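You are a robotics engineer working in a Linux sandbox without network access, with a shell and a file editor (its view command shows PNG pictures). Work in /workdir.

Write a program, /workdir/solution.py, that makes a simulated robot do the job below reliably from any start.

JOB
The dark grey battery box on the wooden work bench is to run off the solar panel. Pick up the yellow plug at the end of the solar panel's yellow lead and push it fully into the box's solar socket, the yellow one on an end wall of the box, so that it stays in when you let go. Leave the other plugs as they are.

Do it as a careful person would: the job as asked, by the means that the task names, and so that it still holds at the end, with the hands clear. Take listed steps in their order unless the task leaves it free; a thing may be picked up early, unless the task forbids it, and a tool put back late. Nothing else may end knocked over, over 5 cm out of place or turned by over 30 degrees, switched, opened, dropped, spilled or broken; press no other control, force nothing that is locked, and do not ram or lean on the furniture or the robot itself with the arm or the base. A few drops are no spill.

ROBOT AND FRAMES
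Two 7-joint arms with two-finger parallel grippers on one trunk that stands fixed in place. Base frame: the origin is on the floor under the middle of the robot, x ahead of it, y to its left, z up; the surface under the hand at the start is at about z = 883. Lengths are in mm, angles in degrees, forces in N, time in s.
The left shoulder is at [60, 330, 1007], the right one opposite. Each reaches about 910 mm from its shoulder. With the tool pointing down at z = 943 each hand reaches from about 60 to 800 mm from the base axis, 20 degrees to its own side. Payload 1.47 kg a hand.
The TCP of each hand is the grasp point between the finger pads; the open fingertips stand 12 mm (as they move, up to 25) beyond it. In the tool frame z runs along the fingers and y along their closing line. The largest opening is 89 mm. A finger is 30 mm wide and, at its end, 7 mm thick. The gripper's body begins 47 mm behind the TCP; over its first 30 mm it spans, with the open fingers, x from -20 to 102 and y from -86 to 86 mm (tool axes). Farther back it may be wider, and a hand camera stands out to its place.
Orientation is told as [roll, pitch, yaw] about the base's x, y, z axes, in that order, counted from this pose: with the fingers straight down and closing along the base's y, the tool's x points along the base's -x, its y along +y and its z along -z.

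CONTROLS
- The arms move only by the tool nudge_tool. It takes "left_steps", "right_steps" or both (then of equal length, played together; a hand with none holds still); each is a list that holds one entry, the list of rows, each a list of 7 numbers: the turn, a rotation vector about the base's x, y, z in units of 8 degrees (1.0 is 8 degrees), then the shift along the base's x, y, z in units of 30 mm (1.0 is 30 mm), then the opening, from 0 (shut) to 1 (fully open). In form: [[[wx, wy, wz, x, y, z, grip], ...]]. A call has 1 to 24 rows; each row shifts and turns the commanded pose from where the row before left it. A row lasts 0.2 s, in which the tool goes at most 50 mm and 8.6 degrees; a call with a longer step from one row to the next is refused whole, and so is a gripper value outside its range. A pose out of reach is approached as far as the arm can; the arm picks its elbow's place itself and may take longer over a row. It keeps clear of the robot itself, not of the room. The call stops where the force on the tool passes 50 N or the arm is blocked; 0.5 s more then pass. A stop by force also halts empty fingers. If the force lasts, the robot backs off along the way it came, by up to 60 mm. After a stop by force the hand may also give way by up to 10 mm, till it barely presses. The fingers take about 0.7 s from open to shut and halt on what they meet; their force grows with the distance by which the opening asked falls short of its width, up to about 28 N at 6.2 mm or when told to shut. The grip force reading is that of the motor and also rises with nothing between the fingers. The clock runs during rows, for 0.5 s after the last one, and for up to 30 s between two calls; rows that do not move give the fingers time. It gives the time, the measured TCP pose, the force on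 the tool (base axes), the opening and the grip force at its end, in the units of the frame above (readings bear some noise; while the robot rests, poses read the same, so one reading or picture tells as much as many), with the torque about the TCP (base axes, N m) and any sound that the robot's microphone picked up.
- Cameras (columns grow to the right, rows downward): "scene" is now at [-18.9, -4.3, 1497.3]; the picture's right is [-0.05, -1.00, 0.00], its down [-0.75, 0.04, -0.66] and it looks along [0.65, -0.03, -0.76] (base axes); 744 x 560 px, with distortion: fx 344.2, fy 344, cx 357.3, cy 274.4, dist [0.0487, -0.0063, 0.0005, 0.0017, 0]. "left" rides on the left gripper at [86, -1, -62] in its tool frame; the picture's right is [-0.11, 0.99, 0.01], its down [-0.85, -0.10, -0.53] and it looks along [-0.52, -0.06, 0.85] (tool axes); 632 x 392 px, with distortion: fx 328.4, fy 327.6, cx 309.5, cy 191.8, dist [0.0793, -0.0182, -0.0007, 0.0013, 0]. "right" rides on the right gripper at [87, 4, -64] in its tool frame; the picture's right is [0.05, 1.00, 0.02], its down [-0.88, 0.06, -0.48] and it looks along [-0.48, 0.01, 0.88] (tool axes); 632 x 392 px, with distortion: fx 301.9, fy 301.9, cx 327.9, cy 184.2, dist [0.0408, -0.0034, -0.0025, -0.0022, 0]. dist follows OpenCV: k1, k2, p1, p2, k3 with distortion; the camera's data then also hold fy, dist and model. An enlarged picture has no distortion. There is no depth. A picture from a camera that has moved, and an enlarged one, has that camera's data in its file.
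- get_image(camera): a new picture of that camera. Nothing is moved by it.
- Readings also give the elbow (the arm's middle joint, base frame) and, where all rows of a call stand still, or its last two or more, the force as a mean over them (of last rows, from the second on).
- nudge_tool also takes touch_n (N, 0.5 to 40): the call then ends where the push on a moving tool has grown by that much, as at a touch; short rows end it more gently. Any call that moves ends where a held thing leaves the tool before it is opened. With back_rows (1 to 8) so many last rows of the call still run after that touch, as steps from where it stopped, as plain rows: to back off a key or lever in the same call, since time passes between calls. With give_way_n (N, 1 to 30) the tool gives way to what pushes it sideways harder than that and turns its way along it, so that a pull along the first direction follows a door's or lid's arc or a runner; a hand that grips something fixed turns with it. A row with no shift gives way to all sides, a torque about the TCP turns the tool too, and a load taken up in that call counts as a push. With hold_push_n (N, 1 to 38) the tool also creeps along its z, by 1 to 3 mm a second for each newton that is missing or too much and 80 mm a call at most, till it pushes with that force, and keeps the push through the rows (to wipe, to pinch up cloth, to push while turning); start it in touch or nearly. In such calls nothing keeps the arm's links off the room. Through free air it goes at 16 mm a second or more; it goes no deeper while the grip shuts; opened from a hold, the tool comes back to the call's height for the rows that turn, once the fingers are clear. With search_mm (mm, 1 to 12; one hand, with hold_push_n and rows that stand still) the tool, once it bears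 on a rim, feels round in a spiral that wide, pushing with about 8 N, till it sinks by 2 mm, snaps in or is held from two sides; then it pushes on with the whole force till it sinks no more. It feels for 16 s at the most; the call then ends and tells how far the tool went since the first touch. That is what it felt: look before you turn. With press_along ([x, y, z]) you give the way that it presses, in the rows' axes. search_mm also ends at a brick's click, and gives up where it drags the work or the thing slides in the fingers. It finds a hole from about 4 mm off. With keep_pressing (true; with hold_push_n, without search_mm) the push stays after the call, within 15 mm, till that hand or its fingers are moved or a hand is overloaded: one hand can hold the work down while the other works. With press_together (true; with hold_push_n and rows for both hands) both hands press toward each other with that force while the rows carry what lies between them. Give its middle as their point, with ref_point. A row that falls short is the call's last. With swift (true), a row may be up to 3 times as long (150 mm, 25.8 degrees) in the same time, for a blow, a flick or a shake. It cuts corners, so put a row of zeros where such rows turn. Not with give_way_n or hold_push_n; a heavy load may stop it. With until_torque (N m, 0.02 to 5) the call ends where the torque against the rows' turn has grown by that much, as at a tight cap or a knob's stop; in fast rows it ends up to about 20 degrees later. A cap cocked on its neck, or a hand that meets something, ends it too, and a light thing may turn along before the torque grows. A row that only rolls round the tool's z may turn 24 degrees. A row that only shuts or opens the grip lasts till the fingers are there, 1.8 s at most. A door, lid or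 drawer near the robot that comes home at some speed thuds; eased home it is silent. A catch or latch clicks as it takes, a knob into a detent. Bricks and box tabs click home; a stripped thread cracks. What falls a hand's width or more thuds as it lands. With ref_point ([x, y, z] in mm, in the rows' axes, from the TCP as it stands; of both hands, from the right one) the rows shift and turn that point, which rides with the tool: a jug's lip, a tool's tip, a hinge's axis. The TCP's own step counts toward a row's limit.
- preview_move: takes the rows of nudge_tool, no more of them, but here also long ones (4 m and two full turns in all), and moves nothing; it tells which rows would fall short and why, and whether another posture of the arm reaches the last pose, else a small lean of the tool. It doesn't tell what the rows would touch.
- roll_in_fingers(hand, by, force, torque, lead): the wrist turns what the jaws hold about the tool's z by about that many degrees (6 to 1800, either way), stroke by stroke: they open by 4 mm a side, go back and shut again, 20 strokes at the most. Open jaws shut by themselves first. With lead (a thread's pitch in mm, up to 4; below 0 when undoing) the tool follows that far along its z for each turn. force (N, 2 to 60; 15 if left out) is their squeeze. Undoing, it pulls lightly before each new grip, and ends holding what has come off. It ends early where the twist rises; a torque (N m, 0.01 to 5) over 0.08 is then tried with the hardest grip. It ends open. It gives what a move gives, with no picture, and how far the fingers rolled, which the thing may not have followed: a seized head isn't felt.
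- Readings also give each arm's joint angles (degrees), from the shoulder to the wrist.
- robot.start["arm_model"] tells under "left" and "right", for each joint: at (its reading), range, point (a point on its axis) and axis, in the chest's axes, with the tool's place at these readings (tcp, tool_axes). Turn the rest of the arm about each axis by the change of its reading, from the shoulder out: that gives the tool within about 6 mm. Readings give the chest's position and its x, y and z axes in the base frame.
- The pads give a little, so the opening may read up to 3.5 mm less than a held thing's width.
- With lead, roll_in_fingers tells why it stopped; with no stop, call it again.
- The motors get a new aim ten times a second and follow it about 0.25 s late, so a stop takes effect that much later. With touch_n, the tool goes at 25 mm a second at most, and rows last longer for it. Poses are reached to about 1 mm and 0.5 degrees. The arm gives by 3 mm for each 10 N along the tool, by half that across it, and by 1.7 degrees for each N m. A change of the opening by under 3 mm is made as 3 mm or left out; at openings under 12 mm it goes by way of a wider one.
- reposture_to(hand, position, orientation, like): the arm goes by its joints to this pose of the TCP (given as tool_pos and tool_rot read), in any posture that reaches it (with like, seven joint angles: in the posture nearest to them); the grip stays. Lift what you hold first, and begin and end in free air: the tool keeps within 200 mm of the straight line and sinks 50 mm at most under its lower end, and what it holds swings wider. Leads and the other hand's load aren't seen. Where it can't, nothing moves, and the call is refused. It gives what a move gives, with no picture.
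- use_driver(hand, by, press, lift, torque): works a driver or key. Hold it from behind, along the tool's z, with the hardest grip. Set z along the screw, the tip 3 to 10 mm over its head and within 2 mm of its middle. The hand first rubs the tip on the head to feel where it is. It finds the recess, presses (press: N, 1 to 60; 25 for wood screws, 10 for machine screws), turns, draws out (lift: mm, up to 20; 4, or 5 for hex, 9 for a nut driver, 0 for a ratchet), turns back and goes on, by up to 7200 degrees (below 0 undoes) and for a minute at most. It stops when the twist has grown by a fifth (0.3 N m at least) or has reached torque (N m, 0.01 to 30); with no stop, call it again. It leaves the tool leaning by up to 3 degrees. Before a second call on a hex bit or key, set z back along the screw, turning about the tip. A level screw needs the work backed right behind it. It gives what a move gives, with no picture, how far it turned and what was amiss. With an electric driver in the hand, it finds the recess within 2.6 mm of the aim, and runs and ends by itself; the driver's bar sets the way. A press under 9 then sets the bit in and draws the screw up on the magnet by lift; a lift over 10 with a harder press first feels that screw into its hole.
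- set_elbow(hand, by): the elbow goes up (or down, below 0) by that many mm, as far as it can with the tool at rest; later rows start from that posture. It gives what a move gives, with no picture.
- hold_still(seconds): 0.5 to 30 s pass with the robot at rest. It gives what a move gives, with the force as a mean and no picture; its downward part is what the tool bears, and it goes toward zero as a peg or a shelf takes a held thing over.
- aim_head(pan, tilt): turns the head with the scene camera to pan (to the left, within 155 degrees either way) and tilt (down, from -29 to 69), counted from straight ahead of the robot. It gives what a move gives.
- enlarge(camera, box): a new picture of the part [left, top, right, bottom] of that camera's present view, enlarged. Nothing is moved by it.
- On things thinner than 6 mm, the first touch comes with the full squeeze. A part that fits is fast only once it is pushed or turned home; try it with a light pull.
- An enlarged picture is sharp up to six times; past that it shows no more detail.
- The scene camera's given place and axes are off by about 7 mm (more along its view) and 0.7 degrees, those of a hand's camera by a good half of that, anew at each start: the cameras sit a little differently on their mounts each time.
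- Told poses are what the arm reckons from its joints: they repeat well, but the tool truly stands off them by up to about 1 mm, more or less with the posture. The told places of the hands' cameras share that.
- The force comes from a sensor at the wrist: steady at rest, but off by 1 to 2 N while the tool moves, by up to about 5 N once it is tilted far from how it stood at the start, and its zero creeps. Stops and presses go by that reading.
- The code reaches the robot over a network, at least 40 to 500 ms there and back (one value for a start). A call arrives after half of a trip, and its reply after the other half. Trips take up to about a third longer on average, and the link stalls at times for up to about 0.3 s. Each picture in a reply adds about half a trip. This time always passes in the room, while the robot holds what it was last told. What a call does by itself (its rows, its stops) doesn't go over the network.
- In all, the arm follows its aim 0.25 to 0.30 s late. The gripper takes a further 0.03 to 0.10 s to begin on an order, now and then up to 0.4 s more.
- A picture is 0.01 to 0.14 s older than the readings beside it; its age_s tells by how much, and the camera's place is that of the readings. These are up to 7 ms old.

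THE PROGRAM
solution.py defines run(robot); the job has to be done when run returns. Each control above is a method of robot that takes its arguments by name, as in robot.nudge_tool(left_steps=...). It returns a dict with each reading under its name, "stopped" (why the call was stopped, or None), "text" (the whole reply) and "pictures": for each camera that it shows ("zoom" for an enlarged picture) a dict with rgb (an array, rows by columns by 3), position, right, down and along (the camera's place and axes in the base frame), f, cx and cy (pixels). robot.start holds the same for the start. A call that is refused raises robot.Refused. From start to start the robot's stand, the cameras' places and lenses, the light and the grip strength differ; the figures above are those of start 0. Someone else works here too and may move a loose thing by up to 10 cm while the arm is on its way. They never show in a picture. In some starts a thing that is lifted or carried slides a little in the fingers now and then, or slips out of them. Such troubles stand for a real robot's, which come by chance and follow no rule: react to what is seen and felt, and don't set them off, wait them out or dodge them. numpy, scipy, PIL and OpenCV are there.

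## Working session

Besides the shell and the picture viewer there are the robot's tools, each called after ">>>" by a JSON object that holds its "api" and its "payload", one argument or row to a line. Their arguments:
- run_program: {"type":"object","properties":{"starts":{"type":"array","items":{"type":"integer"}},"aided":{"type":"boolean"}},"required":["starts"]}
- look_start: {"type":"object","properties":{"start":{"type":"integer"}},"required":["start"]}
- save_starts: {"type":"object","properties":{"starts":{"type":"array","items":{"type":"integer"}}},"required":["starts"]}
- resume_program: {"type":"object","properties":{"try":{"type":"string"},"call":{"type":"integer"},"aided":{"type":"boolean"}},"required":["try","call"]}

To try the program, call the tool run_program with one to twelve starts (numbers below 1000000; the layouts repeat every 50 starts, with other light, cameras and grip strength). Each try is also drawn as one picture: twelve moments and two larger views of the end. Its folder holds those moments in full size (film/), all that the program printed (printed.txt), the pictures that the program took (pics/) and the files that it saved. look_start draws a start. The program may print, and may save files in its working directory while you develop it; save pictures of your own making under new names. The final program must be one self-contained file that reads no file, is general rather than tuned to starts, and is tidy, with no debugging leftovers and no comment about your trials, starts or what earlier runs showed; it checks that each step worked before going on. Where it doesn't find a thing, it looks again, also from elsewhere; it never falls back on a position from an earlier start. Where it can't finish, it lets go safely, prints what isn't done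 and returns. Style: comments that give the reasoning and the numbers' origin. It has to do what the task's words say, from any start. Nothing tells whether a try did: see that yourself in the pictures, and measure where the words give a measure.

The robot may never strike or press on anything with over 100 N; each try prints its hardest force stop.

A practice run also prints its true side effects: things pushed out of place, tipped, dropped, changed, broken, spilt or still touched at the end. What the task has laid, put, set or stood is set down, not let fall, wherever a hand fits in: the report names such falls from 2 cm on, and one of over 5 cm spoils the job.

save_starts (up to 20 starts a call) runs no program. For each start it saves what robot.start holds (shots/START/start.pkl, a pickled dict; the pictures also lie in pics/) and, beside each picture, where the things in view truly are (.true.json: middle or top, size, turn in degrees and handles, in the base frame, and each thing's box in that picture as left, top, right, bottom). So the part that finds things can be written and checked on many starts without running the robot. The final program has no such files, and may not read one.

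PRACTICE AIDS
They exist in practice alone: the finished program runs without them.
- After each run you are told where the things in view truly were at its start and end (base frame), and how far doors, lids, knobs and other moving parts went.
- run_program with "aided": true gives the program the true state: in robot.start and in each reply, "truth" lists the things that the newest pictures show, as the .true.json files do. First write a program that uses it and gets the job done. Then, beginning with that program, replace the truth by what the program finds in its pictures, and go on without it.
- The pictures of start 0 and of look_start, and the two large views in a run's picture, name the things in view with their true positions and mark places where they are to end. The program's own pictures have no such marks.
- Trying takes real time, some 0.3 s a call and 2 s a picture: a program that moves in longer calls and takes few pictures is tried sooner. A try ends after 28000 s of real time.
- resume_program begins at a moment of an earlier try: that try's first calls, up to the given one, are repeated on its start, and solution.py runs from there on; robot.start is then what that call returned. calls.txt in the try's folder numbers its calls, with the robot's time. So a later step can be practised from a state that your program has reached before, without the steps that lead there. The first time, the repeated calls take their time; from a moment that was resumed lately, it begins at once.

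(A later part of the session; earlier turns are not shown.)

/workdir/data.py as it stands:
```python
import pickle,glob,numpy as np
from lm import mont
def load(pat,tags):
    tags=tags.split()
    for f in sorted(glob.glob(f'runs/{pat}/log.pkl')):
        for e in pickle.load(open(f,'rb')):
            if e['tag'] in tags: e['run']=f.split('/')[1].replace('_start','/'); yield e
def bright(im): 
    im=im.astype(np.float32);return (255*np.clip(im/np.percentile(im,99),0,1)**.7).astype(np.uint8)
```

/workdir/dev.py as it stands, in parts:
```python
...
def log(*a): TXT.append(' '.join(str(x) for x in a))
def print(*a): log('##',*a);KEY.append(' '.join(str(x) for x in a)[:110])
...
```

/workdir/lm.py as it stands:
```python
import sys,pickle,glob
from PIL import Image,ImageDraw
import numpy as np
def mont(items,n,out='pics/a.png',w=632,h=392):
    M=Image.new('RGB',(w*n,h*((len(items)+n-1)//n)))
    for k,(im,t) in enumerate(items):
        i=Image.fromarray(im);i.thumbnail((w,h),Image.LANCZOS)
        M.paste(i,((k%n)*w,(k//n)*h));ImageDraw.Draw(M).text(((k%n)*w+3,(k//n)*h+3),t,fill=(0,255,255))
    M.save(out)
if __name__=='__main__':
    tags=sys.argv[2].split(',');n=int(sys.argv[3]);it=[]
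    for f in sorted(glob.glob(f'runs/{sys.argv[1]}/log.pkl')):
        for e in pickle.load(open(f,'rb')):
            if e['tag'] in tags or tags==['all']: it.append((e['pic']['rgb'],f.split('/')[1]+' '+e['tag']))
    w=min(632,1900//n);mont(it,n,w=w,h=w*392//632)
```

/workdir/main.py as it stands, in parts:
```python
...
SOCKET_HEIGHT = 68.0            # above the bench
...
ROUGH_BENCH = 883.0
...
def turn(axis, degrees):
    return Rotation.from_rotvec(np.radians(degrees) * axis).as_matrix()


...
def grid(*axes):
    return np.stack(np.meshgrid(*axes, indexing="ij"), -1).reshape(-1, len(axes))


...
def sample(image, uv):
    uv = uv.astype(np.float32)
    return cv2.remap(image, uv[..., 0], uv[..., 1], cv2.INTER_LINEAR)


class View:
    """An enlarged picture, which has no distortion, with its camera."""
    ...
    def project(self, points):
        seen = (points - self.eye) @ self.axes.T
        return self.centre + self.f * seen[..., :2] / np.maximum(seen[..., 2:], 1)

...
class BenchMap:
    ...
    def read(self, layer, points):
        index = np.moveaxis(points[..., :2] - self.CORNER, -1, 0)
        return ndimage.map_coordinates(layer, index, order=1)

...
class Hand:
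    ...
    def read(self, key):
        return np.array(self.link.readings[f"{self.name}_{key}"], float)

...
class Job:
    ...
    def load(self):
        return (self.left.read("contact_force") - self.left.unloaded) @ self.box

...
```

>>> {"api": "run_program", "payload": {
  "starts": [62,64,65,66,67,68,69,70,71,72,73,74],
  "aided": true
}}

```text
start 62: the program ran to its end; ended at 142 s after 74 calls; force stops 0; side effects: none; picture: runs/033_start62/film.png
truly, at the start (base frame, mm): solar panel plug middle [538.0, 59.0, 884.0], turned -101.0 degrees; battery box solar socket middle [722.0, -123.0, 947.0], turned 3.0 degrees; modem plug middle [509.0, -194.0, 884.0], turned 62.0 degrees; work light plug middle [461.0, -55.0, 884.0], turned -143.0 degrees; battery box switch middle [626.0, -292.0, 982.0], turned to -13.0 degrees (shut -13.0, open 13.0); red charger plug middle [547.0, -116.0, 884.0], turned -142.0 degrees; battery box lid middle [691.0, -261.0, 1036.0], turned to -0.0 degrees (shut 0.0, open 112.0); battery box handle middle [713.0, -258.0, 1049.0], turned to -0.0 degrees (shut 0.0, open 90.0); battery box middle [689.0, -264.0, 952.0], turned -87.0 degrees
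truly, at the end (base frame, mm): solar panel plug middle [721.0, -103.0, 947.0], turned -175.0 degrees; battery box solar socket middle [722.0, -123.0, 947.0], turned 2.0 degrees; work light plug middle [461.0, -55.0, 884.0], turned -143.0 degrees; work light lead middle [602.0, 13.0, 881.0]; red charger plug middle [547.0, -116.0, 884.0], turned -142.0 degrees; solar panel lead middle [622.0, 70.0, 891.0]; modem plug middle [509.0, -194.0, 884.0], turned 62.0 degrees; red charger lead middle [713.0, -93.0, 881.0]; battery box middle [689.0, -264.0, 952.0], turned -88.0 degrees; battery box switch middle [626.0, -292.0, 982.0], turned to -13.0 degrees (shut -13.0, open 13.0); battery box lid middle [691.0, -260.0, 1036.0], turned to -0.0 degrees (shut 0.0, open 112.0); battery box handle middle [713.0, -258.0, 1049.0], turned to -0.0 degrees (shut 0.0, open 90.0); work light switch middle [836.0, -3.0, 907.0], turned to -13.0 degrees (shut -13.0, open 13.0); work light middle [850.0, -2.0, 968.0], turned -87.0 degrees; solar panel middle [738.0, 253.0, 888.0], turned -87.0 degrees; fan plug middle [556.0, -414.0, 885.0], turned -127.0 degrees
truly, parts that move: battery box switch turns from -13 (shut) to 13 (open) degrees: -13 at the start, -13 to -13 on the way, -13 at the end; battery box lid turns from 0 (shut) to 112 (open) degrees: -0 at the start, -0 to -0 on the way, -0 at the end; battery box handle turns from 0 (shut) to 90 (open) degrees: -0 at the start, -0 to -0 on the way, -0 at the end; work light switch turns from -13 (shut) to 13 (open) degrees: -13 at the start, -13 to -13 on the way, -13 at the end; test lamp switch turns from -13 (shut) to 13 (open) degrees: -13 at the start, -13 to -13 on the way, -13 at the end
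gap -0.0
gap -0.1
Done: the yellow plug is home in the solar socket.

start 64: the program ran to its end; ended at 174 s after 102 calls; force stops 0; side effects: none; picture: runs/033_start64/film.png
truly, at the start (base frame, mm): solar panel plug middle [562.0, 53.0, 881.0], turned -96.0 degrees; battery box solar socket middle [769.0, -46.0, 942.0], turned 6.0 degrees; modem plug middle [461.0, -150.0, 880.0], turned 12.0 degrees; work light plug middle [509.0, -50.0, 880.0], turned -174.0 degrees; fan plug middle [559.0, -285.0, 880.0], turned -144.0 degrees; battery box switch middle [683.0, -220.0, 977.0], turned to -13.0 degrees (shut -13.0, open 13.0); battery box lid middle [746.0, -185.0, 1032.0], turned to -0.0 degrees (shut 0.0, open 112.0); red charger plug middle [641.0, -64.0, 880.0], turned -140.0 degrees; battery box handle middle [768.0, -181.0, 1045.0], turned to -0.0 degrees (shut 0.0, open 90.0); fan lead middle [653.0, -298.0, 877.0]; modem lead middle [557.0, -418.0, 877.0]; battery box middle [744.0, -188.0, 947.0], turned -84.0 degrees
truly, at the end (base frame, mm): solar panel plug middle [767.0, -27.0, 942.0], turned -15.0 degrees; battery box solar socket middle [769.0, -47.0, 942.0], turned 6.0 degrees; work light lead middle [645.0, 64.0, 877.0]; work light plug middle [509.0, -50.0, 880.0], turned -174.0 degrees; solar panel lead middle [665.0, 136.0, 887.0]; red charger plug middle [641.0, -64.0, 880.0], turned -140.0 degrees; red charger lead middle [763.0, -5.0, 877.0]; modem plug middle [461.0, -150.0, 880.0], turned 12.0 degrees; battery box middle [745.0, -190.0, 947.0], turned -84.0 degrees; battery box switch middle [684.0, -222.0, 977.0], turned to -13.0 degrees (shut -13.0, open 13.0); battery box lid middle [747.0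, -186.0, 1032.0], turned to -0.0 degrees (shut 0.0, open 112.0); battery box handle middle [768.0, -183.0, 1045.0], turned to -0.0 degrees (shut 0.0, open 90.0); work light switch middle [875.0, 81.0, 902.0], turned to -13.0 degrees (shut -13.0, open 13.0); work light middle [890.0, 83.0, 964.0], turned -84.0 degrees; fan plug middle [559.0, -285.0, 880.0], turned -144.0 degrees; solar panel middle [763.0, 331.0, 883.0], turned -84.0 degrees
truly, parts that move: battery box switch turns from -13 (shut) to 13 (open) degrees: -13 at the start, -13 to -13 on the way, -13 at the end; battery box lid turns from 0 (shut) to 112 (open) degrees: -0 at the start, -0 to -0 on the way, -0 at the end; battery box handle turns from 0 (shut) to 90 (open) degrees: -0 at the start, -0 to -0 on the way, -0 at the end; test lamp switch turns from -13 (shut) to 13 (open) degrees: -13 at the start, -13 to -13 on the way, -13 at the end; work light switch turns from -13 (shut) to 13 (open) degrees: -13 at the start, -13 to -13 on the way, -13 at the end; test lamp head turns from 0 (shut) to 75 (open) degrees: -0 at the start, -0 to -0 on the way, -0 at the end
Laying the plug where it can be picked up.
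gap -0.1
gap -0.1
Done: the yellow plug is home in the solar socket.

start 65: the program ran to its end; ended at 101 s after 71 calls; force stops 0; side effects: none; picture: runs/033_start65/film.png
truly, at the start (base frame, mm): solar panel plug middle [508.0, 29.0, 892.0], turned -52.0 degrees; battery box solar socket middle [786.0, -126.0, 954.0], turned 4.0 degrees; modem plug middle [493.0, -249.0, 892.0], turned -12.0 degrees; solar panel lead middle [583.0, 109.0, 889.0]; work light plug middle [558.0, -98.0, 892.0], turned 165.0 degrees; water glass middle [571.0, 374.0, 936.0], turned -106.0 degrees; red charger plug middle [643.0, -87.0, 892.0], turned -135.0 degrees; battery box switch middle [695.0, -298.0, 989.0], turned to -13.0 degrees (shut -13.0, open 13.0); work light lead middle [678.0, 15.0, 889.0]; battery box lid middle [759.0, -265.0, 1044.0], turned to -0.0 degrees (shut 0.0, open 112.0)
truly, at the end (base frame, mm): solar panel plug middle [785.0, -107.0, 954.0], turned -168.0 degrees; battery box solar socket middle [786.0, -126.0, 954.0], turned 4.0 degrees; work light plug middle [558.0, -98.0, 892.0], turned 165.0 degrees; red charger plug middle [643.0, -87.0, 892.0], turned -135.0 degrees; work light lead middle [678.0, 14.0, 889.0]; solar panel lead middle [684.0, 58.0, 900.0]; red charger lead middle [784.0, -69.0, 889.0]; battery box middle [757.0, -268.0, 959.0], turned -86.0 degrees; modem plug middle [493.0, -249.0, 892.0], turned -12.0 degrees; battery box switch middle [695.0, -298.0, 989.0], turned to -13.0 degrees (shut -13.0, open 13.0); battery box lid middle [759.0, -265.0, 1044.0], turned to -0.0 degrees (shut 0.0, open 112.0); battery box handle middle [781.0, -262.0, 1057.0], turned to -0.0 degrees (shut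 0.0, open 90.0); work light switch middle [897.0, -3.0, 914.0], turned to -13.0 degrees (shut -13.0, open 13.0); work light middle [912.0, -2.0, 976.0], turned -86.0 degrees; solar panel middle [793.0, 250.0, 895.0], turned -86.0 degrees; test lamp switch middle [932.0, 69.0, 1130.0], turned to -13.0 degrees (shut -13.0, open 13.0)
truly, parts that move: battery box switch turns from -13 (shut) to 13 (open) degrees: -13 at the start, -13 to -13 on the way, -13 at the end; battery box lid turns from 0 (shut) to 112 (open) degrees: -0 at the start, -0 to -0 on the way, -0 at the end; work light switch turns from -13 (shut) to 13 (open) degrees: -13 at the start, -13 to -13 on the way, -13 at the end; test lamp switch turns from -13 (shut) to 13 (open) degrees: -13 at the start, -13 to -13 on the way, -13 at the end; battery box handle turns from 0 (shut) to 90 (open) degrees: -0 at the start, -0 to -0 on the way, -0 at the end
gap -0.1
gap -0.0
Done: the yellow plug is home in the solar socket.

start 66: the program ran to its end; ended at 115 s after 76 calls; force stops 0; side effects: none; picture: runs/033_start66/film.png
truly, at the start (base frame, mm): solar panel plug middle [652.0, 143.0, 892.0], turned -72.0 degrees; battery box solar socket middle [824.0, -102.0, 955.0], turned -4.0 degrees; modem plug middle [580.0, -192.0, 892.0], turned -27.0 degrees; work light plug middle [590.0, -118.0, 892.0], turned -149.0 degrees; fan plug middle [590.0, -270.0, 892.0], turned 158.0 degrees; battery box switch middle [711.0, -260.0, 990.0], turned to -13.0 degrees (shut -13.0, open 13.0); red charger plug middle [635.0, -84.0, 892.0], turned 154.0 degrees; solar panel lead middle [690.0, 177.0, 889.0]
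truly, at the end (base frame, mm): solar panel plug middle [825.0, -82.0, 955.0], turned -178.0 degrees; battery box solar socket middle [824.0, -101.0, 955.0], turned -4.0 degrees; work light lead middle [721.0, -2.0, 890.0]; red charger plug middle [635.0, -84.0, 892.0], turned 154.0 degrees; solar panel lead middle [748.0, 94.0, 899.0]; work light plug middle [590.0, -118.0, 892.0], turned -149.0 degrees; red charger lead middle [834.0, -50.0, 890.0]; modem plug middle [580.0, -192.0, 892.0], turned -27.0 degrees; battery box middle [776.0, -238.0, 960.0], turned -94.0 degrees; battery box switch middle [711.0, -259.0, 990.0], turned to -13.0 degrees (shut -13.0, open 13.0); battery box lid middle [778.0, -235.0, 1044.0], turned to -0.0 degrees (shut 0.0, open 112.0); battery box handle middle [800.0, -235.0, 1057.0], turned to -0.0 degrees (shut 0.0, open 90.0); fan plug middle [590.0, -270.0, 892.0], turned 158.0 degrees; work light switch middle [950.0, 6.0, 915.0], turned to -13.0 degrees (shut -13.0, open 13.0); work light middle [965.0, 5.0, 976.0], turned -94.0 degrees; solar panel middle [881.0, 271.0, 896.0], turned -94.0 degrees
truly, parts that move: battery box switch turns from -13 (shut) to 13 (open) degrees: -13 at the start, -13 to -13 on the way, -13 at the end; battery box lid turns from 0 (shut) to 112 (open) degrees: -0 at the start, -0 to -0 on the way, -0 at the end; battery box handle turns from 0 (shut) to 90 (open) degrees: -0 at the start, -0 to -0 on the way, -0 at the end; work light switch turns from -13 (shut) to 13 (open) degrees: -13 at the start, -13 to -13 on the way, -13 at the end; test lamp switch turns from -13 (shut) to 13 (open) degrees: -13 at the start, -13 to -13 on the way, -13 at the end
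gap -0.1
gap -0.1
Done: the yellow plug is home in the solar socket.

start 67: the program ran to its end; ended at 124 s after 78 calls; force stops 0; side effects: none; picture: runs/033_start67/film.png
truly, at the start (base frame, mm): solar panel plug middle [480.0, 121.0, 882.0], turned -94.0 degrees; battery box solar socket middle [761.0, -65.0, 944.0], turned 3.0 degrees; modem plug middle [482.0, -184.0, 882.0], turned -23.0 degrees; work light plug middle [490.0, -87.0, 882.0], turned 165.0 degrees; battery box switch middle [666.0, -235.0, 979.0], turned to -13.0 degrees (shut -13.0, open 13.0); red charger plug middle [559.0, -40.0, 882.0], turned -139.0 degrees; solar panel lead middle [560.0, 178.0, 879.0]; battery box lid middle [730.0, -203.0, 1034.0], turned to -0.0 degrees (shut 0.0, open 112.0); battery box handle middle [752.0, -201.0, 1047.0], turned to -0.0 degrees (shut 0.0, open 90.0)
truly, at the end (base frame, mm): solar panel plug middle [760.0, -46.0, 944.0], turned -169.0 degrees; battery box solar socket middle [761.0, -65.0, 944.0], turned 3.0 degrees; red charger plug middle [559.0, -40.0, 882.0], turned -139.0 degrees; work light lead middle [648.0, 23.0, 879.0]; solar panel lead middle [665.0, 113.0, 889.0]; work light plug middle [490.0, -87.0, 882.0], turned 165.0 degrees; red charger lead middle [725.0, -35.0, 879.0]; battery box middle [729.0, -206.0, 949.0], turned -87.0 degrees; modem plug middle [482.0, -184.0, 882.0], turned -23.0 degrees; battery box switch middle [666.0, -235.0, 979.0], turned to -13.0 degrees (shut -13.0, open 13.0); battery box lid middle [730.0, -203.0, 1034.0], turned to -0.0 degrees (shut 0.0, open 112.0); battery box handle middle [752.0, -201.0, 1047.0], turned to -0.0 degrees (shut 0.0, open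 90.0); work light switch middle [875.0, 55.0, 904.0], turned to -13.0 degrees (shut -13.0, open 13.0); work light middle [889.0, 56.0, 966.0], turned -87.0 degrees; solar panel middle [777.0, 311.0, 885.0], turned -87.0 degrees; fan plug middle [612.0, -331.0, 882.0], turned -134.0 degrees
truly, parts that move: battery box switch turns from -13 (shut) to 13 (open) degrees: -13 at the start, -13 to -13 on the way, -13 at the end; battery box lid turns from 0 (shut) to 112 (open) degrees: -0 at the start, -0 to -0 on the way, -0 at the end; battery box handle turns from 0 (shut) to 90 (open) degrees: -0 at the start, -0 to -0 on the way, -0 at the end; work light switch turns from -13 (shut) to 13 (open) degrees: -13 at the start, -13 to -13 on the way, -13 at the end; test lamp switch turns from -13 (shut) to 13 (open) degrees: -13 at the start, -13 to -13 on the way, -13 at the end
gap -0.2
gap -0.2
Done: the yellow plug is home in the solar socket.

start 68: the program ran to its end; ended at 113 s after 72 calls; force stops 0; side effects: none; picture: runs/033_start68/film.png
truly, at the start (base frame, mm): solar panel plug middle [528.0, 119.0, 885.0], turned -59.0 degrees; battery box solar socket middle [764.0, -107.0, 947.0], turned 0.0 degrees; work light plug middle [542.0, -132.0, 885.0], turned -165.0 degrees; modem plug middle [484.0, -252.0, 885.0], turned -39.0 degrees; battery box switch middle [662.0, -273.0, 982.0], turned to -13.0 degrees (shut -13.0, open 13.0); fan plug middle [530.0, -325.0, 885.0], turned 179.0 degrees; red charger plug middle [627.0, -86.0, 885.0], turned -173.0 degrees; battery box lid middle [728.0, -243.0, 1037.0], turned to -0.0 degrees (shut 0.0, open 112.0); battery box handle middle [750.0, -242.0, 1050.0],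 turned to -0.0 degrees (shut 0.0, open 90.0); work light lead middle [656.0, -11.0, 882.0]; battery box middle [726.0, -247.0, 952.0], turned -90.0 degrees
truly, at the end (base frame, mm): solar panel plug middle [764.0, -87.0, 947.0], turned -171.0 degrees; battery box solar socket middle [764.0, -107.0, 947.0], turned 0.0 degrees; work light lead middle [656.0, -11.0, 882.0]; red charger plug middle [627.0, -86.0, 885.0], turned -173.0 degrees; solar panel lead middle [675.0, 81.0, 892.0]; work light plug middle [542.0, -132.0, 885.0], turned -165.0 degrees; red charger lead middle [793.0, -49.0, 882.0]; battery box middle [726.0, -247.0, 952.0], turned -90.0 degrees; battery box switch middle [662.0, -272.0, 982.0], turned to -13.0 degrees (shut -13.0, open 13.0); modem plug middle [484.0, -252.0, 885.0], turned -39.0 degrees; battery box lid middle [728.0, -243.0, 1037.0], turned to -0.0 degrees (shut 0.0, open 112.0); battery box handle middle [750.0, -242.0, 1050.0], turned to -0.0 degrees (shut 0.0, open 90.0); work light switch middle [883.0, 8.0, 907.0], turned to -13.0 degrees (shut -13.0, open 13.0); work light middle [898.0, 8.0, 969.0], turned -90.0 degrees; fan plug middle [530.0, -325.0, 885.0], turned 179.0 degrees; solar panel middle [795.0, 268.0, 888.0], turned -90.0 degrees
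truly, parts that move: battery box switch turns from -13 (shut) to 13 (open) degrees: -13 at the start, -13 to -13 on the way, -13 at the end; battery box lid turns from 0 (shut) to 112 (open) degrees: -0 at the start, -0 to -0 on the way, -0 at the end; battery box handle turns from 0 (shut) to 90 (open) degrees: -0 at the start, -0 to -0 on the way, -0 at the end; battery box latch turns from 0 (shut) to 80 (open) degrees: -0 at the start, -0 to -0 on the way, -0 at the end; work light switch turns from -13 (shut) to 13 (open) degrees: -13 at the start, -13 to -13 on the way, -13 at the end; test lamp switch turns from -13 (shut) to 13 (open) degrees: -13 at the start, -13 to -13 on the way, -13 at the end
gap -0.0
gap -0.1
Done: the yellow plug is home in the solar socket.

start 69: the program ran to its end; ended at 155 s after 103 calls; force stops 0; side effects: none; picture: runs/033_start69/film.png
truly, at the start (base frame, mm): solar panel plug middle [525.0, -56.0, 883.0], turned -125.0 degrees; battery box solar socket middle [750.0, -246.0, 946.0], turned -6.0 degrees; solar panel lead middle [598.0, 34.0, 880.0]; modem plug middle [480.0, -309.0, 883.0], turned -6.0 degrees; work light plug middle [533.0, -160.0, 883.0], turned 145.0 degrees; water glass middle [650.0, 285.0, 928.0], turned -96.0 degrees; battery box switch middle [630.0, -399.0, 981.0], turned to -13.0 degrees (shut -13.0, open 13.0); battery box lid middle [699.0, -377.0, 1035.0], turned to -0.0 degrees (shut 0.0, open 112.0)
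truly, at the end (base frame, mm): solar panel plug middle [753.0, -226.0, 946.0], turned -32.0 degrees; battery box solar socket middle [751.0, -246.0, 946.0], turned -6.0 degrees; work light plug middle [532.0, -160.0, 884.0], turned 148.0 degrees; work light lead middle [663.0, -116.0, 881.0]; solar panel lead middle [679.0, -50.0, 891.0]; red charger plug middle [633.0, -248.0, 883.0], turned -148.0 degrees; red charger lead middle [765.0, -204.0, 881.0]; modem plug middle [480.0, -309.0, 883.0], turned -6.0 degrees; battery box middle [697.0, -380.0, 951.0], turned -96.0 degrees; battery box switch middle [630.0, -399.0, 981.0], turned to -13.0 degrees (shut -13.0, open 13.0); battery box lid middle [699.0, -377.0, 1035.0], turned to -0.0 degrees (shut 0.0, open 112.0); battery box handle middle [721.0, -378.0, 1048.0], turned to -0.0 degrees (shut 0.0, open 90.0); work light switch middle [881.0, -144.0, 906.0], turned to -13.0 degrees (shut -13.0, open 13.0); work light middle [896.0, -146.0, 967.0], turned -96.0 degrees; solar panel middle [824.0, 123.0, 887.0], turned -96.0 degrees; test lamp switch middle [929.0, -79.0, 1122.0], turned to -13.0 degrees (shut -13.0, open 13.0)
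truly, parts that move: battery box switch turns from -13 (shut) to 13 (open) degrees: -13 at the start, -13 to -13 on the way, -13 at the end; battery box lid turns from 0 (shut) to 112 (open) degrees: -0 at the start, -0 to -0 on the way, -0 at the end; battery box handle turns from 0 (shut) to 90 (open) degrees: -0 at the start, -0 to -0 on the way, -0 at the end; work light switch turns from -13 (shut) to 13 (open) degrees: -13 at the start, -13 to -13 on the way, -13 at the end; test lamp switch turns from -13 (shut) to 13 (open) degrees: -13 at the start, -13 to -13 on the way, -13 at the end
Laying the plug where it can be picked up.
gap -0.1
gap -0.1
Done: the yellow plug is home in the solar socket.

start 70: the program ran to its end; ended at 155 s after 100 calls; force stops 0; side effects: none; picture: runs/033_start70/film.png
truly, at the start (base frame, mm): solar panel plug middle [565.0, 42.0, 888.0], turned -113.0 degrees; battery box solar socket middle [737.0, -162.0, 951.0], turned -3.0 degrees; solar panel lead middle [589.0, 118.0, 885.0]; work light plug middle [486.0, -94.0, 888.0], turned -171.0 degrees; test lamp head middle [789.0, 211.0, 1350.0], turned to -0.0 degrees (shut 0.0, open 75.0); work light lead middle [632.0, -26.0, 886.0]
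truly, at the end (base frame, mm): solar panel plug middle [738.0, -142.0, 951.0], turned -35.0 degrees; battery box solar socket middle [737.0, -161.0, 951.0], turned -3.0 degrees; work light lead middle [632.0, -26.0, 886.0]; work light plug middle [486.0, -94.0, 888.0], turned -171.0 degrees; red charger plug middle [600.0, -112.0, 888.0], turned 174.0 degrees; solar panel lead middle [660.0, 35.0, 895.0]; modem plug middle [506.0, -224.0, 889.0], turned 35.0 degrees; red charger lead middle [740.0, -105.0, 886.0]; battery box middle [691.0, -299.0, 956.0], turned -93.0 degrees; battery box switch middle [625.0, -321.0, 986.0], turned to -13.0 degrees (shut -13.0, open 13.0); battery box lid middle [693.0, -295.0, 1040.0], turned to -0.0 degrees (shut 0.0, open 112.0); battery box handle middle [715.0, -295.0, 1053.0], turned to -0.0 degrees (shut 0.0, open 90.0); work light switch middle [862.0, -53.0, 911.0], turned to -13.0 degrees (shut -13.0, open 13.0); work light middle [877.0, -54.0, 972.0], turned -93.0 degrees; fan plug middle [487.0, -426.0, 888.0], turned -170.0 degrees; solar panel middle [790.0, 211.0, 892.0], turned -93.0 degrees
truly, parts that move: test lamp head turns from 0 (shut) to 75 (open) degrees: -0 at the start, -0 to -0 on the way, -0 at the end; battery box switch turns from -13 (shut) to 13 (open) degrees: -13 at the start, -13 to -13 on the way, -13 at the end; battery box lid turns from 0 (shut) to 112 (open) degrees: -0 at the start, -0 to -0 on the way, -0 at the end; battery box handle turns from 0 (shut) to 90 (open) degrees: -0 at the start, -0 to -0 on the way, -0 at the end; work light switch turns from -13 (shut) to 13 (open) degrees: -13 at the start, -13 to -13 on the way, -13 at the end; test lamp switch turns from -13 (shut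) to 13 (open) degrees: -13 at the start, -13 to -13 on the way, -13 at the end
Laying the plug where it can be picked up.
gap -0.2
gap -0.1
Done: the yellow plug is home in the solar socket.

start 71: the program ran to its end; ended at 158 s after 100 calls; force stops 0; side effects: none; picture: runs/033_start71/film.png
truly, at the start (base frame, mm): solar panel plug middle [575.0, 76.0, 883.0], turned -106.0 degrees; battery box solar socket middle [778.0, -153.0, 945.0], turned 2.0 degrees; solar panel lead middle [616.0, 125.0, 880.0]; modem plug middle [529.0, -192.0, 883.0], turned 58.0 degrees; water glass middle [583.0, 347.0, 927.0], turned -94.0 degrees; work light plug middle [530.0, -98.0, 883.0], turned 158.0 degrees
truly, at the end (base frame, mm): solar panel plug middle [777.0, -134.0, 945.0], turned -157.0 degrees; battery box solar socket middle [778.0, -153.0, 945.0], turned 2.0 degrees; work light plug middle [530.0, -98.0, 883.0], turned 158.0 degrees; work light lead middle [673.0, -41.0, 880.0]; red charger plug middle [628.0, -146.0, 883.0], turned -141.0 degrees; solar panel lead middle [686.0, 33.0, 890.0]; modem plug middle [529.0, -192.0, 883.0], turned 58.0 degrees; red charger lead middle [774.0, -108.0, 880.0]; battery box middle [744.0, -294.0, 950.0], turned -88.0 degrees; battery box switch middle [681.0, -322.0, 980.0], turned to -13.0 degrees (shut -13.0, open 13.0); battery box lid middle [746.0, -291.0, 1035.0], turned to -0.0 degrees (shut 0.0, open 112.0); battery box handle middle [768.0, -289.0, 1048.0], turned to -0.0 degrees (shut 0.0, open 90.0); work light switch middle [892.0, -34.0, 905.0], turned to -13.0 degrees (shut -13.0, open 13.0); work light middle [907.0, -33.0, 967.0], turned -88.0 degrees; fan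 plug middle [607.0, -355.0, 887.0], turned -138.0 degrees; solar panel middle [796.0, 223.0, 886.0], turned -88.0 degrees
truly, parts that move: battery box switch turns from -13 (shut) to 13 (open) degrees: -13 at the start, -13 to -13 on the way, -13 at the end; battery box lid turns from 0 (shut) to 112 (open) degrees: -0 at the start, -0 to -0 on the way, -0 at the end; battery box handle turns from 0 (shut) to 90 (open) degrees: -0 at the start, -0 to -0 on the way, -0 at the end; work light switch turns from -13 (shut) to 13 (open) degrees: -13 at the start, -13 to -13 on the way, -13 at the end; test lamp switch turns from -13 (shut) to 13 (open) degrees: -13 at the start, -13 to -13 on the way, -13 at the end; test lamp head turns from 0 (shut) to 75 (open) degrees: -0 at the start, -0 to -0 on the way, -0 at the end
Laying the plug where it can be picked up.
gap -0.1
gap -0.1
Done: the yellow plug is home in the solar socket.

start 72: the program ran to its end; ended at 162 s after 88 calls; force stops 0; side effects: none; picture: runs/033_start72/film.png
truly, at the start (base frame, mm): solar panel plug middle [542.0, 105.0, 880.0], turned -43.0 degrees; battery box solar socket middle [757.0, -102.0, 942.0], turned -5.0 degrees; modem plug middle [470.0, -155.0, 880.0], turned -60.0 degrees; battery box switch middle [640.0, -258.0, 977.0], turned to -13.0 degrees (shut -13.0, open 13.0); red charger plug middle [545.0, -123.0, 880.0], turned 129.0 degrees; solar panel lead middle [597.0, 159.0, 877.0]; fan plug middle [565.0, -253.0, 881.0], turned -136.0 degrees; work light plug middle [552.0, -74.0, 880.0], turned -145.0 degrees; battery box lid middle [708.0, -235.0, 1032.0], turned to -0.0 degrees (shut 0.0, open 112.0); modem lead middle [457.0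, -420.0, 877.0]; battery box handle middle [730.0, -236.0, 1045.0], turned to -0.0 degrees (shut 0.0, open 90.0); fan lead middle [618.0, -326.0, 877.0]; water glass middle [611.0, 421.0, 924.0], turned -79.0 degrees; battery box latch middle [696.0, -378.0, 995.0], turned to -0.0 degrees (shut 0.0, open 80.0); battery box middle [706.0, -238.0, 947.0], turned -95.0 degrees; work light lead middle [659.0, 21.0, 877.0]
truly, at the end (base frame, mm): solar panel plug middle [758.0, -83.0, 942.0], turned -170.0 degrees; battery box solar socket middle [757.0, -102.0, 942.0], turned -5.0 degrees; work light lead middle [659.0, 21.0, 877.0]; work light plug middle [552.0, -74.0, 880.0], turned -145.0 degrees; solar panel lead middle [685.0, 92.0, 888.0]; red charger plug middle [545.0, -123.0, 880.0], turned 129.0 degrees; modem plug middle [470.0, -155.0, 880.0], turned -60.0 degrees; red charger lead middle [766.0, -90.0, 877.0]; battery box middle [706.0, -238.0, 947.0], turned -95.0 degrees; battery box switch middle [640.0, -258.0, 977.0], turned to -13.0 degrees (shut -13.0, open 13.0); battery box lid middle [708.0, -235.0, 1032.0], turned to -0.0 degrees (shut 0.0, open 112.0); fan plug middle [565.0, -253.0, 881.0], turned -136.0 degrees; battery box handle middle [731.0, -235.0, 1045.0], turned to -0.0 degrees (shut 0.0, open 90.0); work light middle [900.0, 1.0, 964.0], turned -95.0 degrees; battery box latch middle [696.0, -378.0, 995.0], turned to -0.0 degrees (shut 0.0, open 80.0); modem lead middle [457.0, -420.0, 877.0]
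truly, parts that move: battery box switch turns from -13 (shut) to 13 (open) degrees: -13 at the start, -13 to -13 on the way, -13 at the end; battery box lid turns from 0 (shut) to 112 (open) degrees: -0 at the start, -0 to -0 on the way, -0 at the end; battery box handle turns from 0 (shut) to 90 (open) degrees: -0 at the start, -0 to -0 on the way, -0 at the end; battery box latch turns from 0 (shut) to 80 (open) degrees: -0 at the start, -0 to -0 on the way, -0 at the end; test lamp switch turns from -13 (shut) to 13 (open) degrees: -13 at the start, -13 to -13 on the way, -13 at the end; work light switch turns from -13 (shut) to 13 (open) degrees: -13 at the start, -13 to -13 on the way, -13 at the end; test lamp head turns from 0 (shut) to 75 (open) degrees: -0 at the start, -0 to -0 on the way, -0 at the end
gap -0.3
gap -0.1
Done: the yellow plug is home in the solar socket.

start 73: the program ran to its end; ended at 173 s after 101 calls; force stops 0; side effects: none; picture: runs/033_start73/film.png
truly, at the start (base frame, mm): solar panel plug middle [551.0, 168.0, 895.0], turned -41.0 degrees; battery box solar socket middle [785.0, -60.0, 958.0], turned 3.0 degrees; modem plug middle [528.0, -166.0, 895.0], turned 3.0 degrees; solar panel lead middle [585.0, 177.0, 892.0]; work light plug middle [577.0, -40.0, 895.0], turned -136.0 degrees; battery box switch middle [691.0, -230.0, 993.0], turned to -13.0 degrees (shut -13.0, open 13.0); fan plug middle [575.0, -312.0, 895.0], turned -178.0 degrees; battery box lid middle [756.0, -198.0, 1047.0], turned to -0.0 degrees (shut 0.0, open 112.0); red charger plug middle [658.0, -103.0, 895.0], turned -157.0 degrees; battery box handle middle [778.0, -195.0, 1060.0], turned to -0.0 degrees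 (shut 0.0, open 90.0); work light lead middle [675.0, 45.0, 892.0]
truly, at the end (base frame, mm): solar panel plug middle [784.0, -40.0, 957.0], turned -169.0 degrees; battery box solar socket middle [785.0, -60.0, 958.0], turned 3.0 degrees; work light lead middle [675.0, 45.0, 892.0]; work light plug middle [577.0, -40.0, 895.0], turned -136.0 degrees; solar panel lead middle [683.0, 116.0, 902.0]; red charger plug middle [658.0, -103.0, 895.0], turned -157.0 degrees; red charger lead middle [794.0, -18.0, 892.0]; modem plug middle [528.0, -166.0, 895.0], turned 3.0 degrees; battery box middle [754.0, -201.0, 963.0], turned -87.0 degrees; battery box switch middle [691.0, -230.0, 993.0], turned to -13.0 degrees (shut -13.0, open 13.0); battery box lid middle [756.0, -197.0, 1047.0], turned to -0.0 degrees (shut 0.0, open 112.0); battery box handle middle [778.0, -195.0, 1060.0], turned to -0.0 degrees (shut 0.0, open 90.0); work light switch middle [898.0, 61.0, 918.0], turned to -13.0 degrees (shut -13.0, open 13.0); work light middle [913.0, 62.0, 979.0], turned -87.0 degrees; fan plug middle [575.0, -312.0, 895.0], turned -178.0 degrees; solar panel middle [798.0, 316.0, 899.0], turned -87.0 degrees
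truly, parts that move: battery box switch turns from -13 (shut) to 13 (open) degrees: -13 at the start, -13 to -13 on the way, -13 at the end; battery box lid turns from 0 (shut) to 112 (open) degrees: -0 at the start, -0 to -0 on the way, -0 at the end; battery box handle turns from 0 (shut) to 90 (open) degrees: -0 at the start, -0 to -0 on the way, -0 at the end; work light switch turns from -13 (shut) to 13 (open) degrees: -13 at the start, -13 to -13 on the way, -13 at the end; test lamp switch turns from -13 (shut) to 13 (open) degrees: -13 at the start, -13 to -13 on the way, -13 at the end
Setback: stopped in row 4 (left hand): the held thing left the tool; the commanded pose is now the measured on
gap -0.2
gap -0.1
Done: the yellow plug is home in the solar socket.

start 74: the program ran to its end; ended at 138 s after 87 calls; force stops 0; side effects: none; picture: runs/033_start74/film.png
truly, at the start (base frame, mm): solar panel plug middle [517.0, 124.0, 889.0], turned -94.0 degrees; battery box solar socket middle [777.0, -32.0, 952.0], turned 5.0 degrees; modem plug middle [493.0, -197.0, 889.0], turned 40.0 degrees
truly, at the end (base frame, mm): solar panel plug middle [775.0, -12.0, 951.0], turned -96.0 degrees; battery box solar socket middle [777.0, -32.0, 952.0], turned 5.0 degrees; work light lead middle [653.0, 78.0, 886.0]; work light plug middle [531.0, -5.0, 889.0], turned -128.0 degrees; solar panel lead middle [667.0, 143.0, 896.0]; red charger plug middle [636.0, -32.0, 889.0], turned -106.0 degrees; red charger lead middle [759.0, 10.0, 886.0]; battery box middle [751.0, -174.0, 957.0], turned -85.0 degrees; battery box switch middle [690.0, -206.0, 987.0], turned to -13.0 degrees (shut -13.0, open 13.0); modem plug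 middle [493.0, -197.0, 889.0], turned 40.0 degrees; battery box lid middle [753.0, -171.0, 1041.0], turned to -0.0 degrees (shut 0.0, open 112.0); battery box handle middle [775.0, -168.0, 1054.0], turned to -0.0 degrees (shut 0.0, open 90.0); work light switch middle [884.0, 94.0, 912.0], turned to -13.0 degrees (shut -13.0, open 13.0); work light middle [899.0, 95.0, 973.0], turned -85.0 degrees; fan plug middle [576.0, -282.0, 889.0], turned -152.0 degrees; solar panel middle [774.0, 344.0, 893.0], turned -85.0 degrees
truly, parts that move: battery box switch turns from -13 (shut) to 13 (open) degrees: -13 at the start, -13 to -13 on the way, -13 at the end; battery box lid turns from 0 (shut) to 112 (open) degrees: -0 at the start, -0 to -0 on the way, -0 at the end; work light switch turns from -13 (shut) to 13 (open) degrees: -13 at the start, -13 to -13 on the way, -13 at the end; test lamp switch turns from -13 (shut) to 13 (open) degrees: -13 at the start, -13 to -13 on the way, -13 at the end; battery box handle turns from 0 (shut) to 90 (open) degrees: -0 at the start, -0 to -0 on the way, -0 at the end; battery box latch turns from 0 (shut) to 80 (open) degrees: -0 at the start, -0 to -0 on the way, -0 at the end
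gap -0.0
gap -0.0
Done: the yellow plug is home in the solar socket.
```

```bash
cd /workdir && cat > mg.py <<'EOF'
import glob,re,collections,sys
D=collections.defaultdict(list)
for r in sorted(glob.glob('runs/0[2-9]*_start*')):
    if int(r[5:8])<int(sys.argv[1]) or r.endswith('029_start58'): continue
    try: L=open(r+'/full.txt').read().split('\n')
    except: continue
    for l in L:
        if 'PIC' in l: n,tag,cam=l.split()[1:4];tag=tag.replace('/do2','').split('/')[-1]+' '+cam
        if l.strip().startswith('fit'): D[tag].append((float(l.split()[1]),r[6:].replace('_start','s')+':'+n))
        if 'held quality' in l: D['_q'].append(float(l.split()[-1]))
        if '== sight_held_plug' in l and int(r[5:8])>=32:
            D['held'].append((max(D['_q'][-9::2]),r[6:].replace('_start','s')))
            t,lean,_,_=eval(l[l.index('('):]);D['lean'].append((lean,r[-3:]));D['-lean'].append((-lean,r[-3:]));D['-tipz'].append((-t[2],r[-3:]))
del D['_q']
for k,v in D.items(): v.sort();print(k,len(v),'med',v[len(v)//2][0],' '.join('%.2f(%s)'%x for x in v[:7]))
EOF
python mg.py 27; grep -c "sight_held_plug" runs/033*/full.txt | tr '\n' ' '; grep -c "PIC.*sight_ring" runs/033*/full.txt | sed 's/runs.033_//; s/.full.txt//' | tr '\n' ' '
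```

```text
calibrate right 41 med 1.85 1.26(27s3:0) 1.26(28s3:0) 1.70(29s54:0) 1.73(32s103:0) 1.76(27s17:0) 1.76(32s54:0) 1.77(31s1:0)
calibrate left 41 med 1.89 1.40(33s67:1) 1.64(29s61:1) 1.68(33s74:1) 1.73(27s17:1) 1.75(33s70:1) 1.76(29s56:1) 1.78(29s57:1)
sight_socket left 48 med 1.26 0.07(33s72:4) 0.13(33s72:7) 0.23(29s51:4) 0.27(29s51:7) 0.43(29s51:5) 0.45(29s51:8) 1.02(27s3:4)
sight_plug left 136 med 0.97 0.76(33s72:13) 0.77(28s3:13) 0.77(31s104:7) 0.78(29s57:7) 0.80(27s3:15) 0.81(29s59:7) 0.82(29s51:16)
sight_socket right 58 med 1.21 0.91(31s102:16) 0.93(32s103:14) 1.03(27s3:16) 1.03(31s102:10) 1.05(28s3:20) 1.06(28s12:12) 1.07(28s12:22)
take_aim right 60 med 1.06 0.60(27s3:18) 0.72(28s3:22) 0.83(32s103:18) 0.88(27s3:20) 0.91(29s51:19) 0.94(27s3:18) 0.94(29s61:10)
gap_left right 75 med 1.04 0.79(32s103:19) 0.86(32s103:20) 0.90(27s3:23) 0.91(29s59:11) 0.92(27s3:24) 0.93(28s3:25) 0.93(29s51:20)
ta left 42 med 1.77 0.17(31s58:12) 1.18(31s1:11) 1.21(31s104:9) 1.22(31s101:15) 1.24(31s101:17) 1.24(31s102:17) 1.28(31s1:13)
ta right 6 med 1.03 0.87(31s102:21) 0.92(31s101:19) 1.01(31s1:15) 1.03(31s100:13) 1.04(31s58:13) 1.08(31s104:13)
sight_ring left 19 med 1.64 0.13(32s58:13) 0.78(32s103:15) 1.25(33s70:11) 1.34(32s54:21) 1.37(33s74:9) 1.39(33s69:11) 1.57(33s62:9)
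held 16 med 1.38 1.02(32s103) 1.25(32s110) 1.25(33s72) 1.33(33s68) 1.33(33s69) 1.34(33s64) 1.35(32s58)
lean 16 med 5.5 3.70(t62) 3.70(t73) 4.20(t64) 4.50(t71) 5.00(t66) 5.00(t72) 5.20(t65)
-lean 16 med -5.4 -6.70(103) -6.40(t58) -6.00(t54) -5.80(110) -5.80(t67) -5.80(t69) -5.80(t70)
-tipz 16 med -23.6 -25.60(t67) -25.00(t69) -24.50(t65) -24.50(t68) -24.50(t74) -24.40(t72) -24.10(t71)
runs/033_start62/full.txt:1 runs/033_start64/full.txt:1 runs/033_start65/full.txt:1 runs/033_start66/full.txt:1 runs/033_start67/full.txt:1 runs/033_start68/full.txt:1 runs/033_start69/full.txt:1 runs/033_start70/full.txt:1 runs/033_start71/full.txt:1 runs/033_start72/full.txt:1 runs/033_start73/full.txt:1 runs/033_start74/full.txt:1 start62:1 start64:1 start65:1 start66:1 start67:1 start68:1 start69:1 start70:2 start71:1 start72:1 start73:1 start74:1 
```

```bash
cd /workdir && cat show.py; cat > sh2.py <<'EOF'
import pickle,sys,numpy as np,cv2
from lm import mont
it=[]
for a in sys.argv[2:]:
    r,ns=a.split(':');L=pickle.load(open(f'runs/{r}/log.pkl','rb'))
    for n in ns.split(','):
        e=L[int(n)];im=e['pic']['rgb'].copy()
        for s,uv in e['fits']:
            for u in uv: cv2.circle(im,(int(u[0]),int(u[1])),1,(0,255,255),-1)
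        it.append((im,f"{r} {n} {' '.join('%.2f'%s for s,_ in e['fits'])}"))
mont(it,int(sys.argv[1]),w=380,h=240)
EOF
python sh2.py 5 033_start72:2,3,4,8,9 029_start51:2,3,4,9,10 032_start103:14,15,17,18,19 027_start3:0,17,18 028_start3:22 033_start67:1
```

```text
import sys,cv2
from data import *
it=[]
for f in sorted(glob.glob(f'runs/{sys.argv[1]}/log.pkl')):
    for i,e in enumerate(pickle.load(open(f,'rb'))):
        if any(k==str(i) or (not k.isdigit() and k in e['tag']+':'+e['cam']) for k in sys.argv[2].split(',')):
            im=bright(e['pic']['rgb'])
            for s,uv in e['fits']:
                for u,v in uv[::2]:
                    if 0<=u<im.shape[1]-1 and 0<=v<im.shape[0]-1: im[int(v):int(v)+2,int(u):int(u)+2]=(0,255,255)
            it.append((im,f"{f.split('/')[1]} {i} {e['tag'][-22:]} "+' '.join('%.2f'%s for s,_ in e['fits'])))
n=int(sys.argv[3]);w=min(632,1900//n);mont(it[:int(sys.argv[4]) if len(sys.argv)>4 else 99],n,w=w,h=w*392//632)
```

View /workdir/pics/a.png

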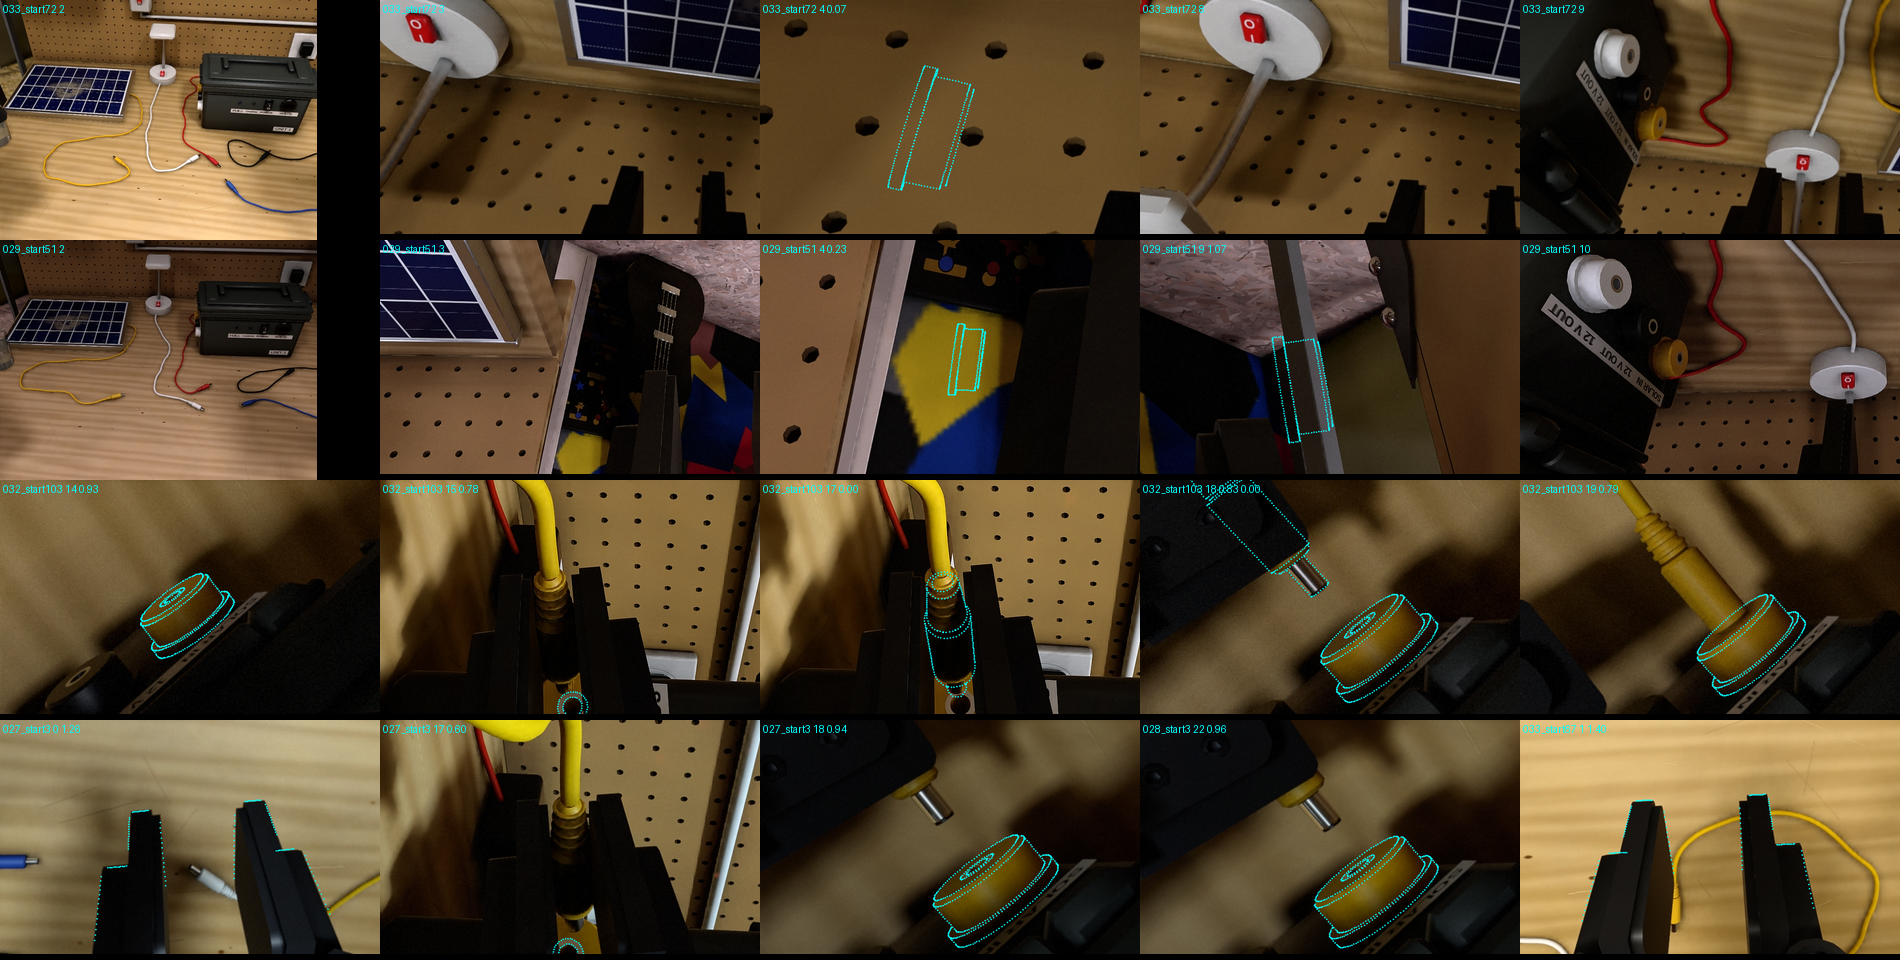

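```bash
cd /workdir && cat > t17.py <<'EOF'
import pickle,glob,os
from main import *
if not os.path.exists('sv.pkl'):
    D={}
    for r in sorted(glob.glob('runs/0[1-9]*_start*')):
        try: L=pickle.load(open(r+'/log.pkl','rb'))
        except: continue
        for e in L:
            if isinstance(e,dict) and e.get('tag','').startswith('find_socket/survey'):
                t=e['T']['battery box solar socket'];D[int(r.split('start')[1])]=(e['pic'],np.array(t['centre'])+turn(Z,t['yaw'])@[0,6,0]);break
    pickle.dump(D,open('sv.pkl','wb'))
D=pickle.load(open('sv.pkl','rb'))
def dark_grey(view):
    grey=view.rgb.mean(2)
    return np.float32((abs(view.yellow)<0.2)&(grey<np.percentile(grey,90)/2))
def find_box(view):
    dark=dark_grey(view)
    places=grid(np.arange(400,1000,10),np.arange(-500,500,10),[ROUGH_BENCH+SOCKET_HEIGHT])
    def share(points): return sample(dark,view.project(places[:,None]+points)).mean(1)
    def shell(ys): return np.vstack([grid([-100],ys,range(-55,90,20)),grid(range(-90,20,20),ys,[95])])
    ys=range(-140,-10,20)
    s=share(shell(ys))-0.5*share(shell([10,25]))-0.25*share(grid([-140,-120],ys,[-68]))-0.25*share(grid([45,65],ys,[95]))
    k=s.argmax();far=np.linalg.norm(places-places[k],axis=1)>200
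    return s[k],places[k],s[far].max()
if __name__=='__main__':
    from lm import mont
    R=[]
    for n,(p,S) in D.items():
        v=View(p,np.zeros(3));s,pl,s2=find_box(v);R.append((s,s2,*(pl-S)[:2],n))
    R=np.array(sorted(R));np.set_printoptions(suppress=True,precision=2,linewidth=150)
    print(len(R));print(R[:8]);print(R.mean(0),R.std(0),R.min(0),R.max(0),sep='\n')
    it=[]
    for n in R[:5,-1]: it.append((D[n][0]['rgb'],str(n)))
    for n in R[:5,-1]: it.append((np.dstack([dark_grey(View(D[n][0],np.zeros(3)))*255]*3).astype(np.uint8),str(n)))
    mont(it,5,w=340,h=256)
EOF
python t17.py
```

```text
60
[[  0.28   0.24 169.9  -74.    56.  ]
 [  0.5    0.36  23.52  -3.98  24.  ]
 [  0.54   0.38  70.31   3.01  11.  ]
 [  0.54   0.31  44.42  -9.99  65.  ]
 [  0.56   0.33   9.31  -0.99  67.  ]
 [  0.56   0.24  19.37  10.03  69.  ]
 [  0.59   0.33  65.31  -5.99  23.  ]
 [  0.62   0.32 -14.     1.    18.  ]]
[ 0.75  0.3  17.39  0.41 42.53]
[ 0.12  0.07 29.96 13.69 31.29]
[  0.28   0.17 -35.31 -74.     0.  ]
[  0.9    0.55 169.9   23.01 110.  ]
```

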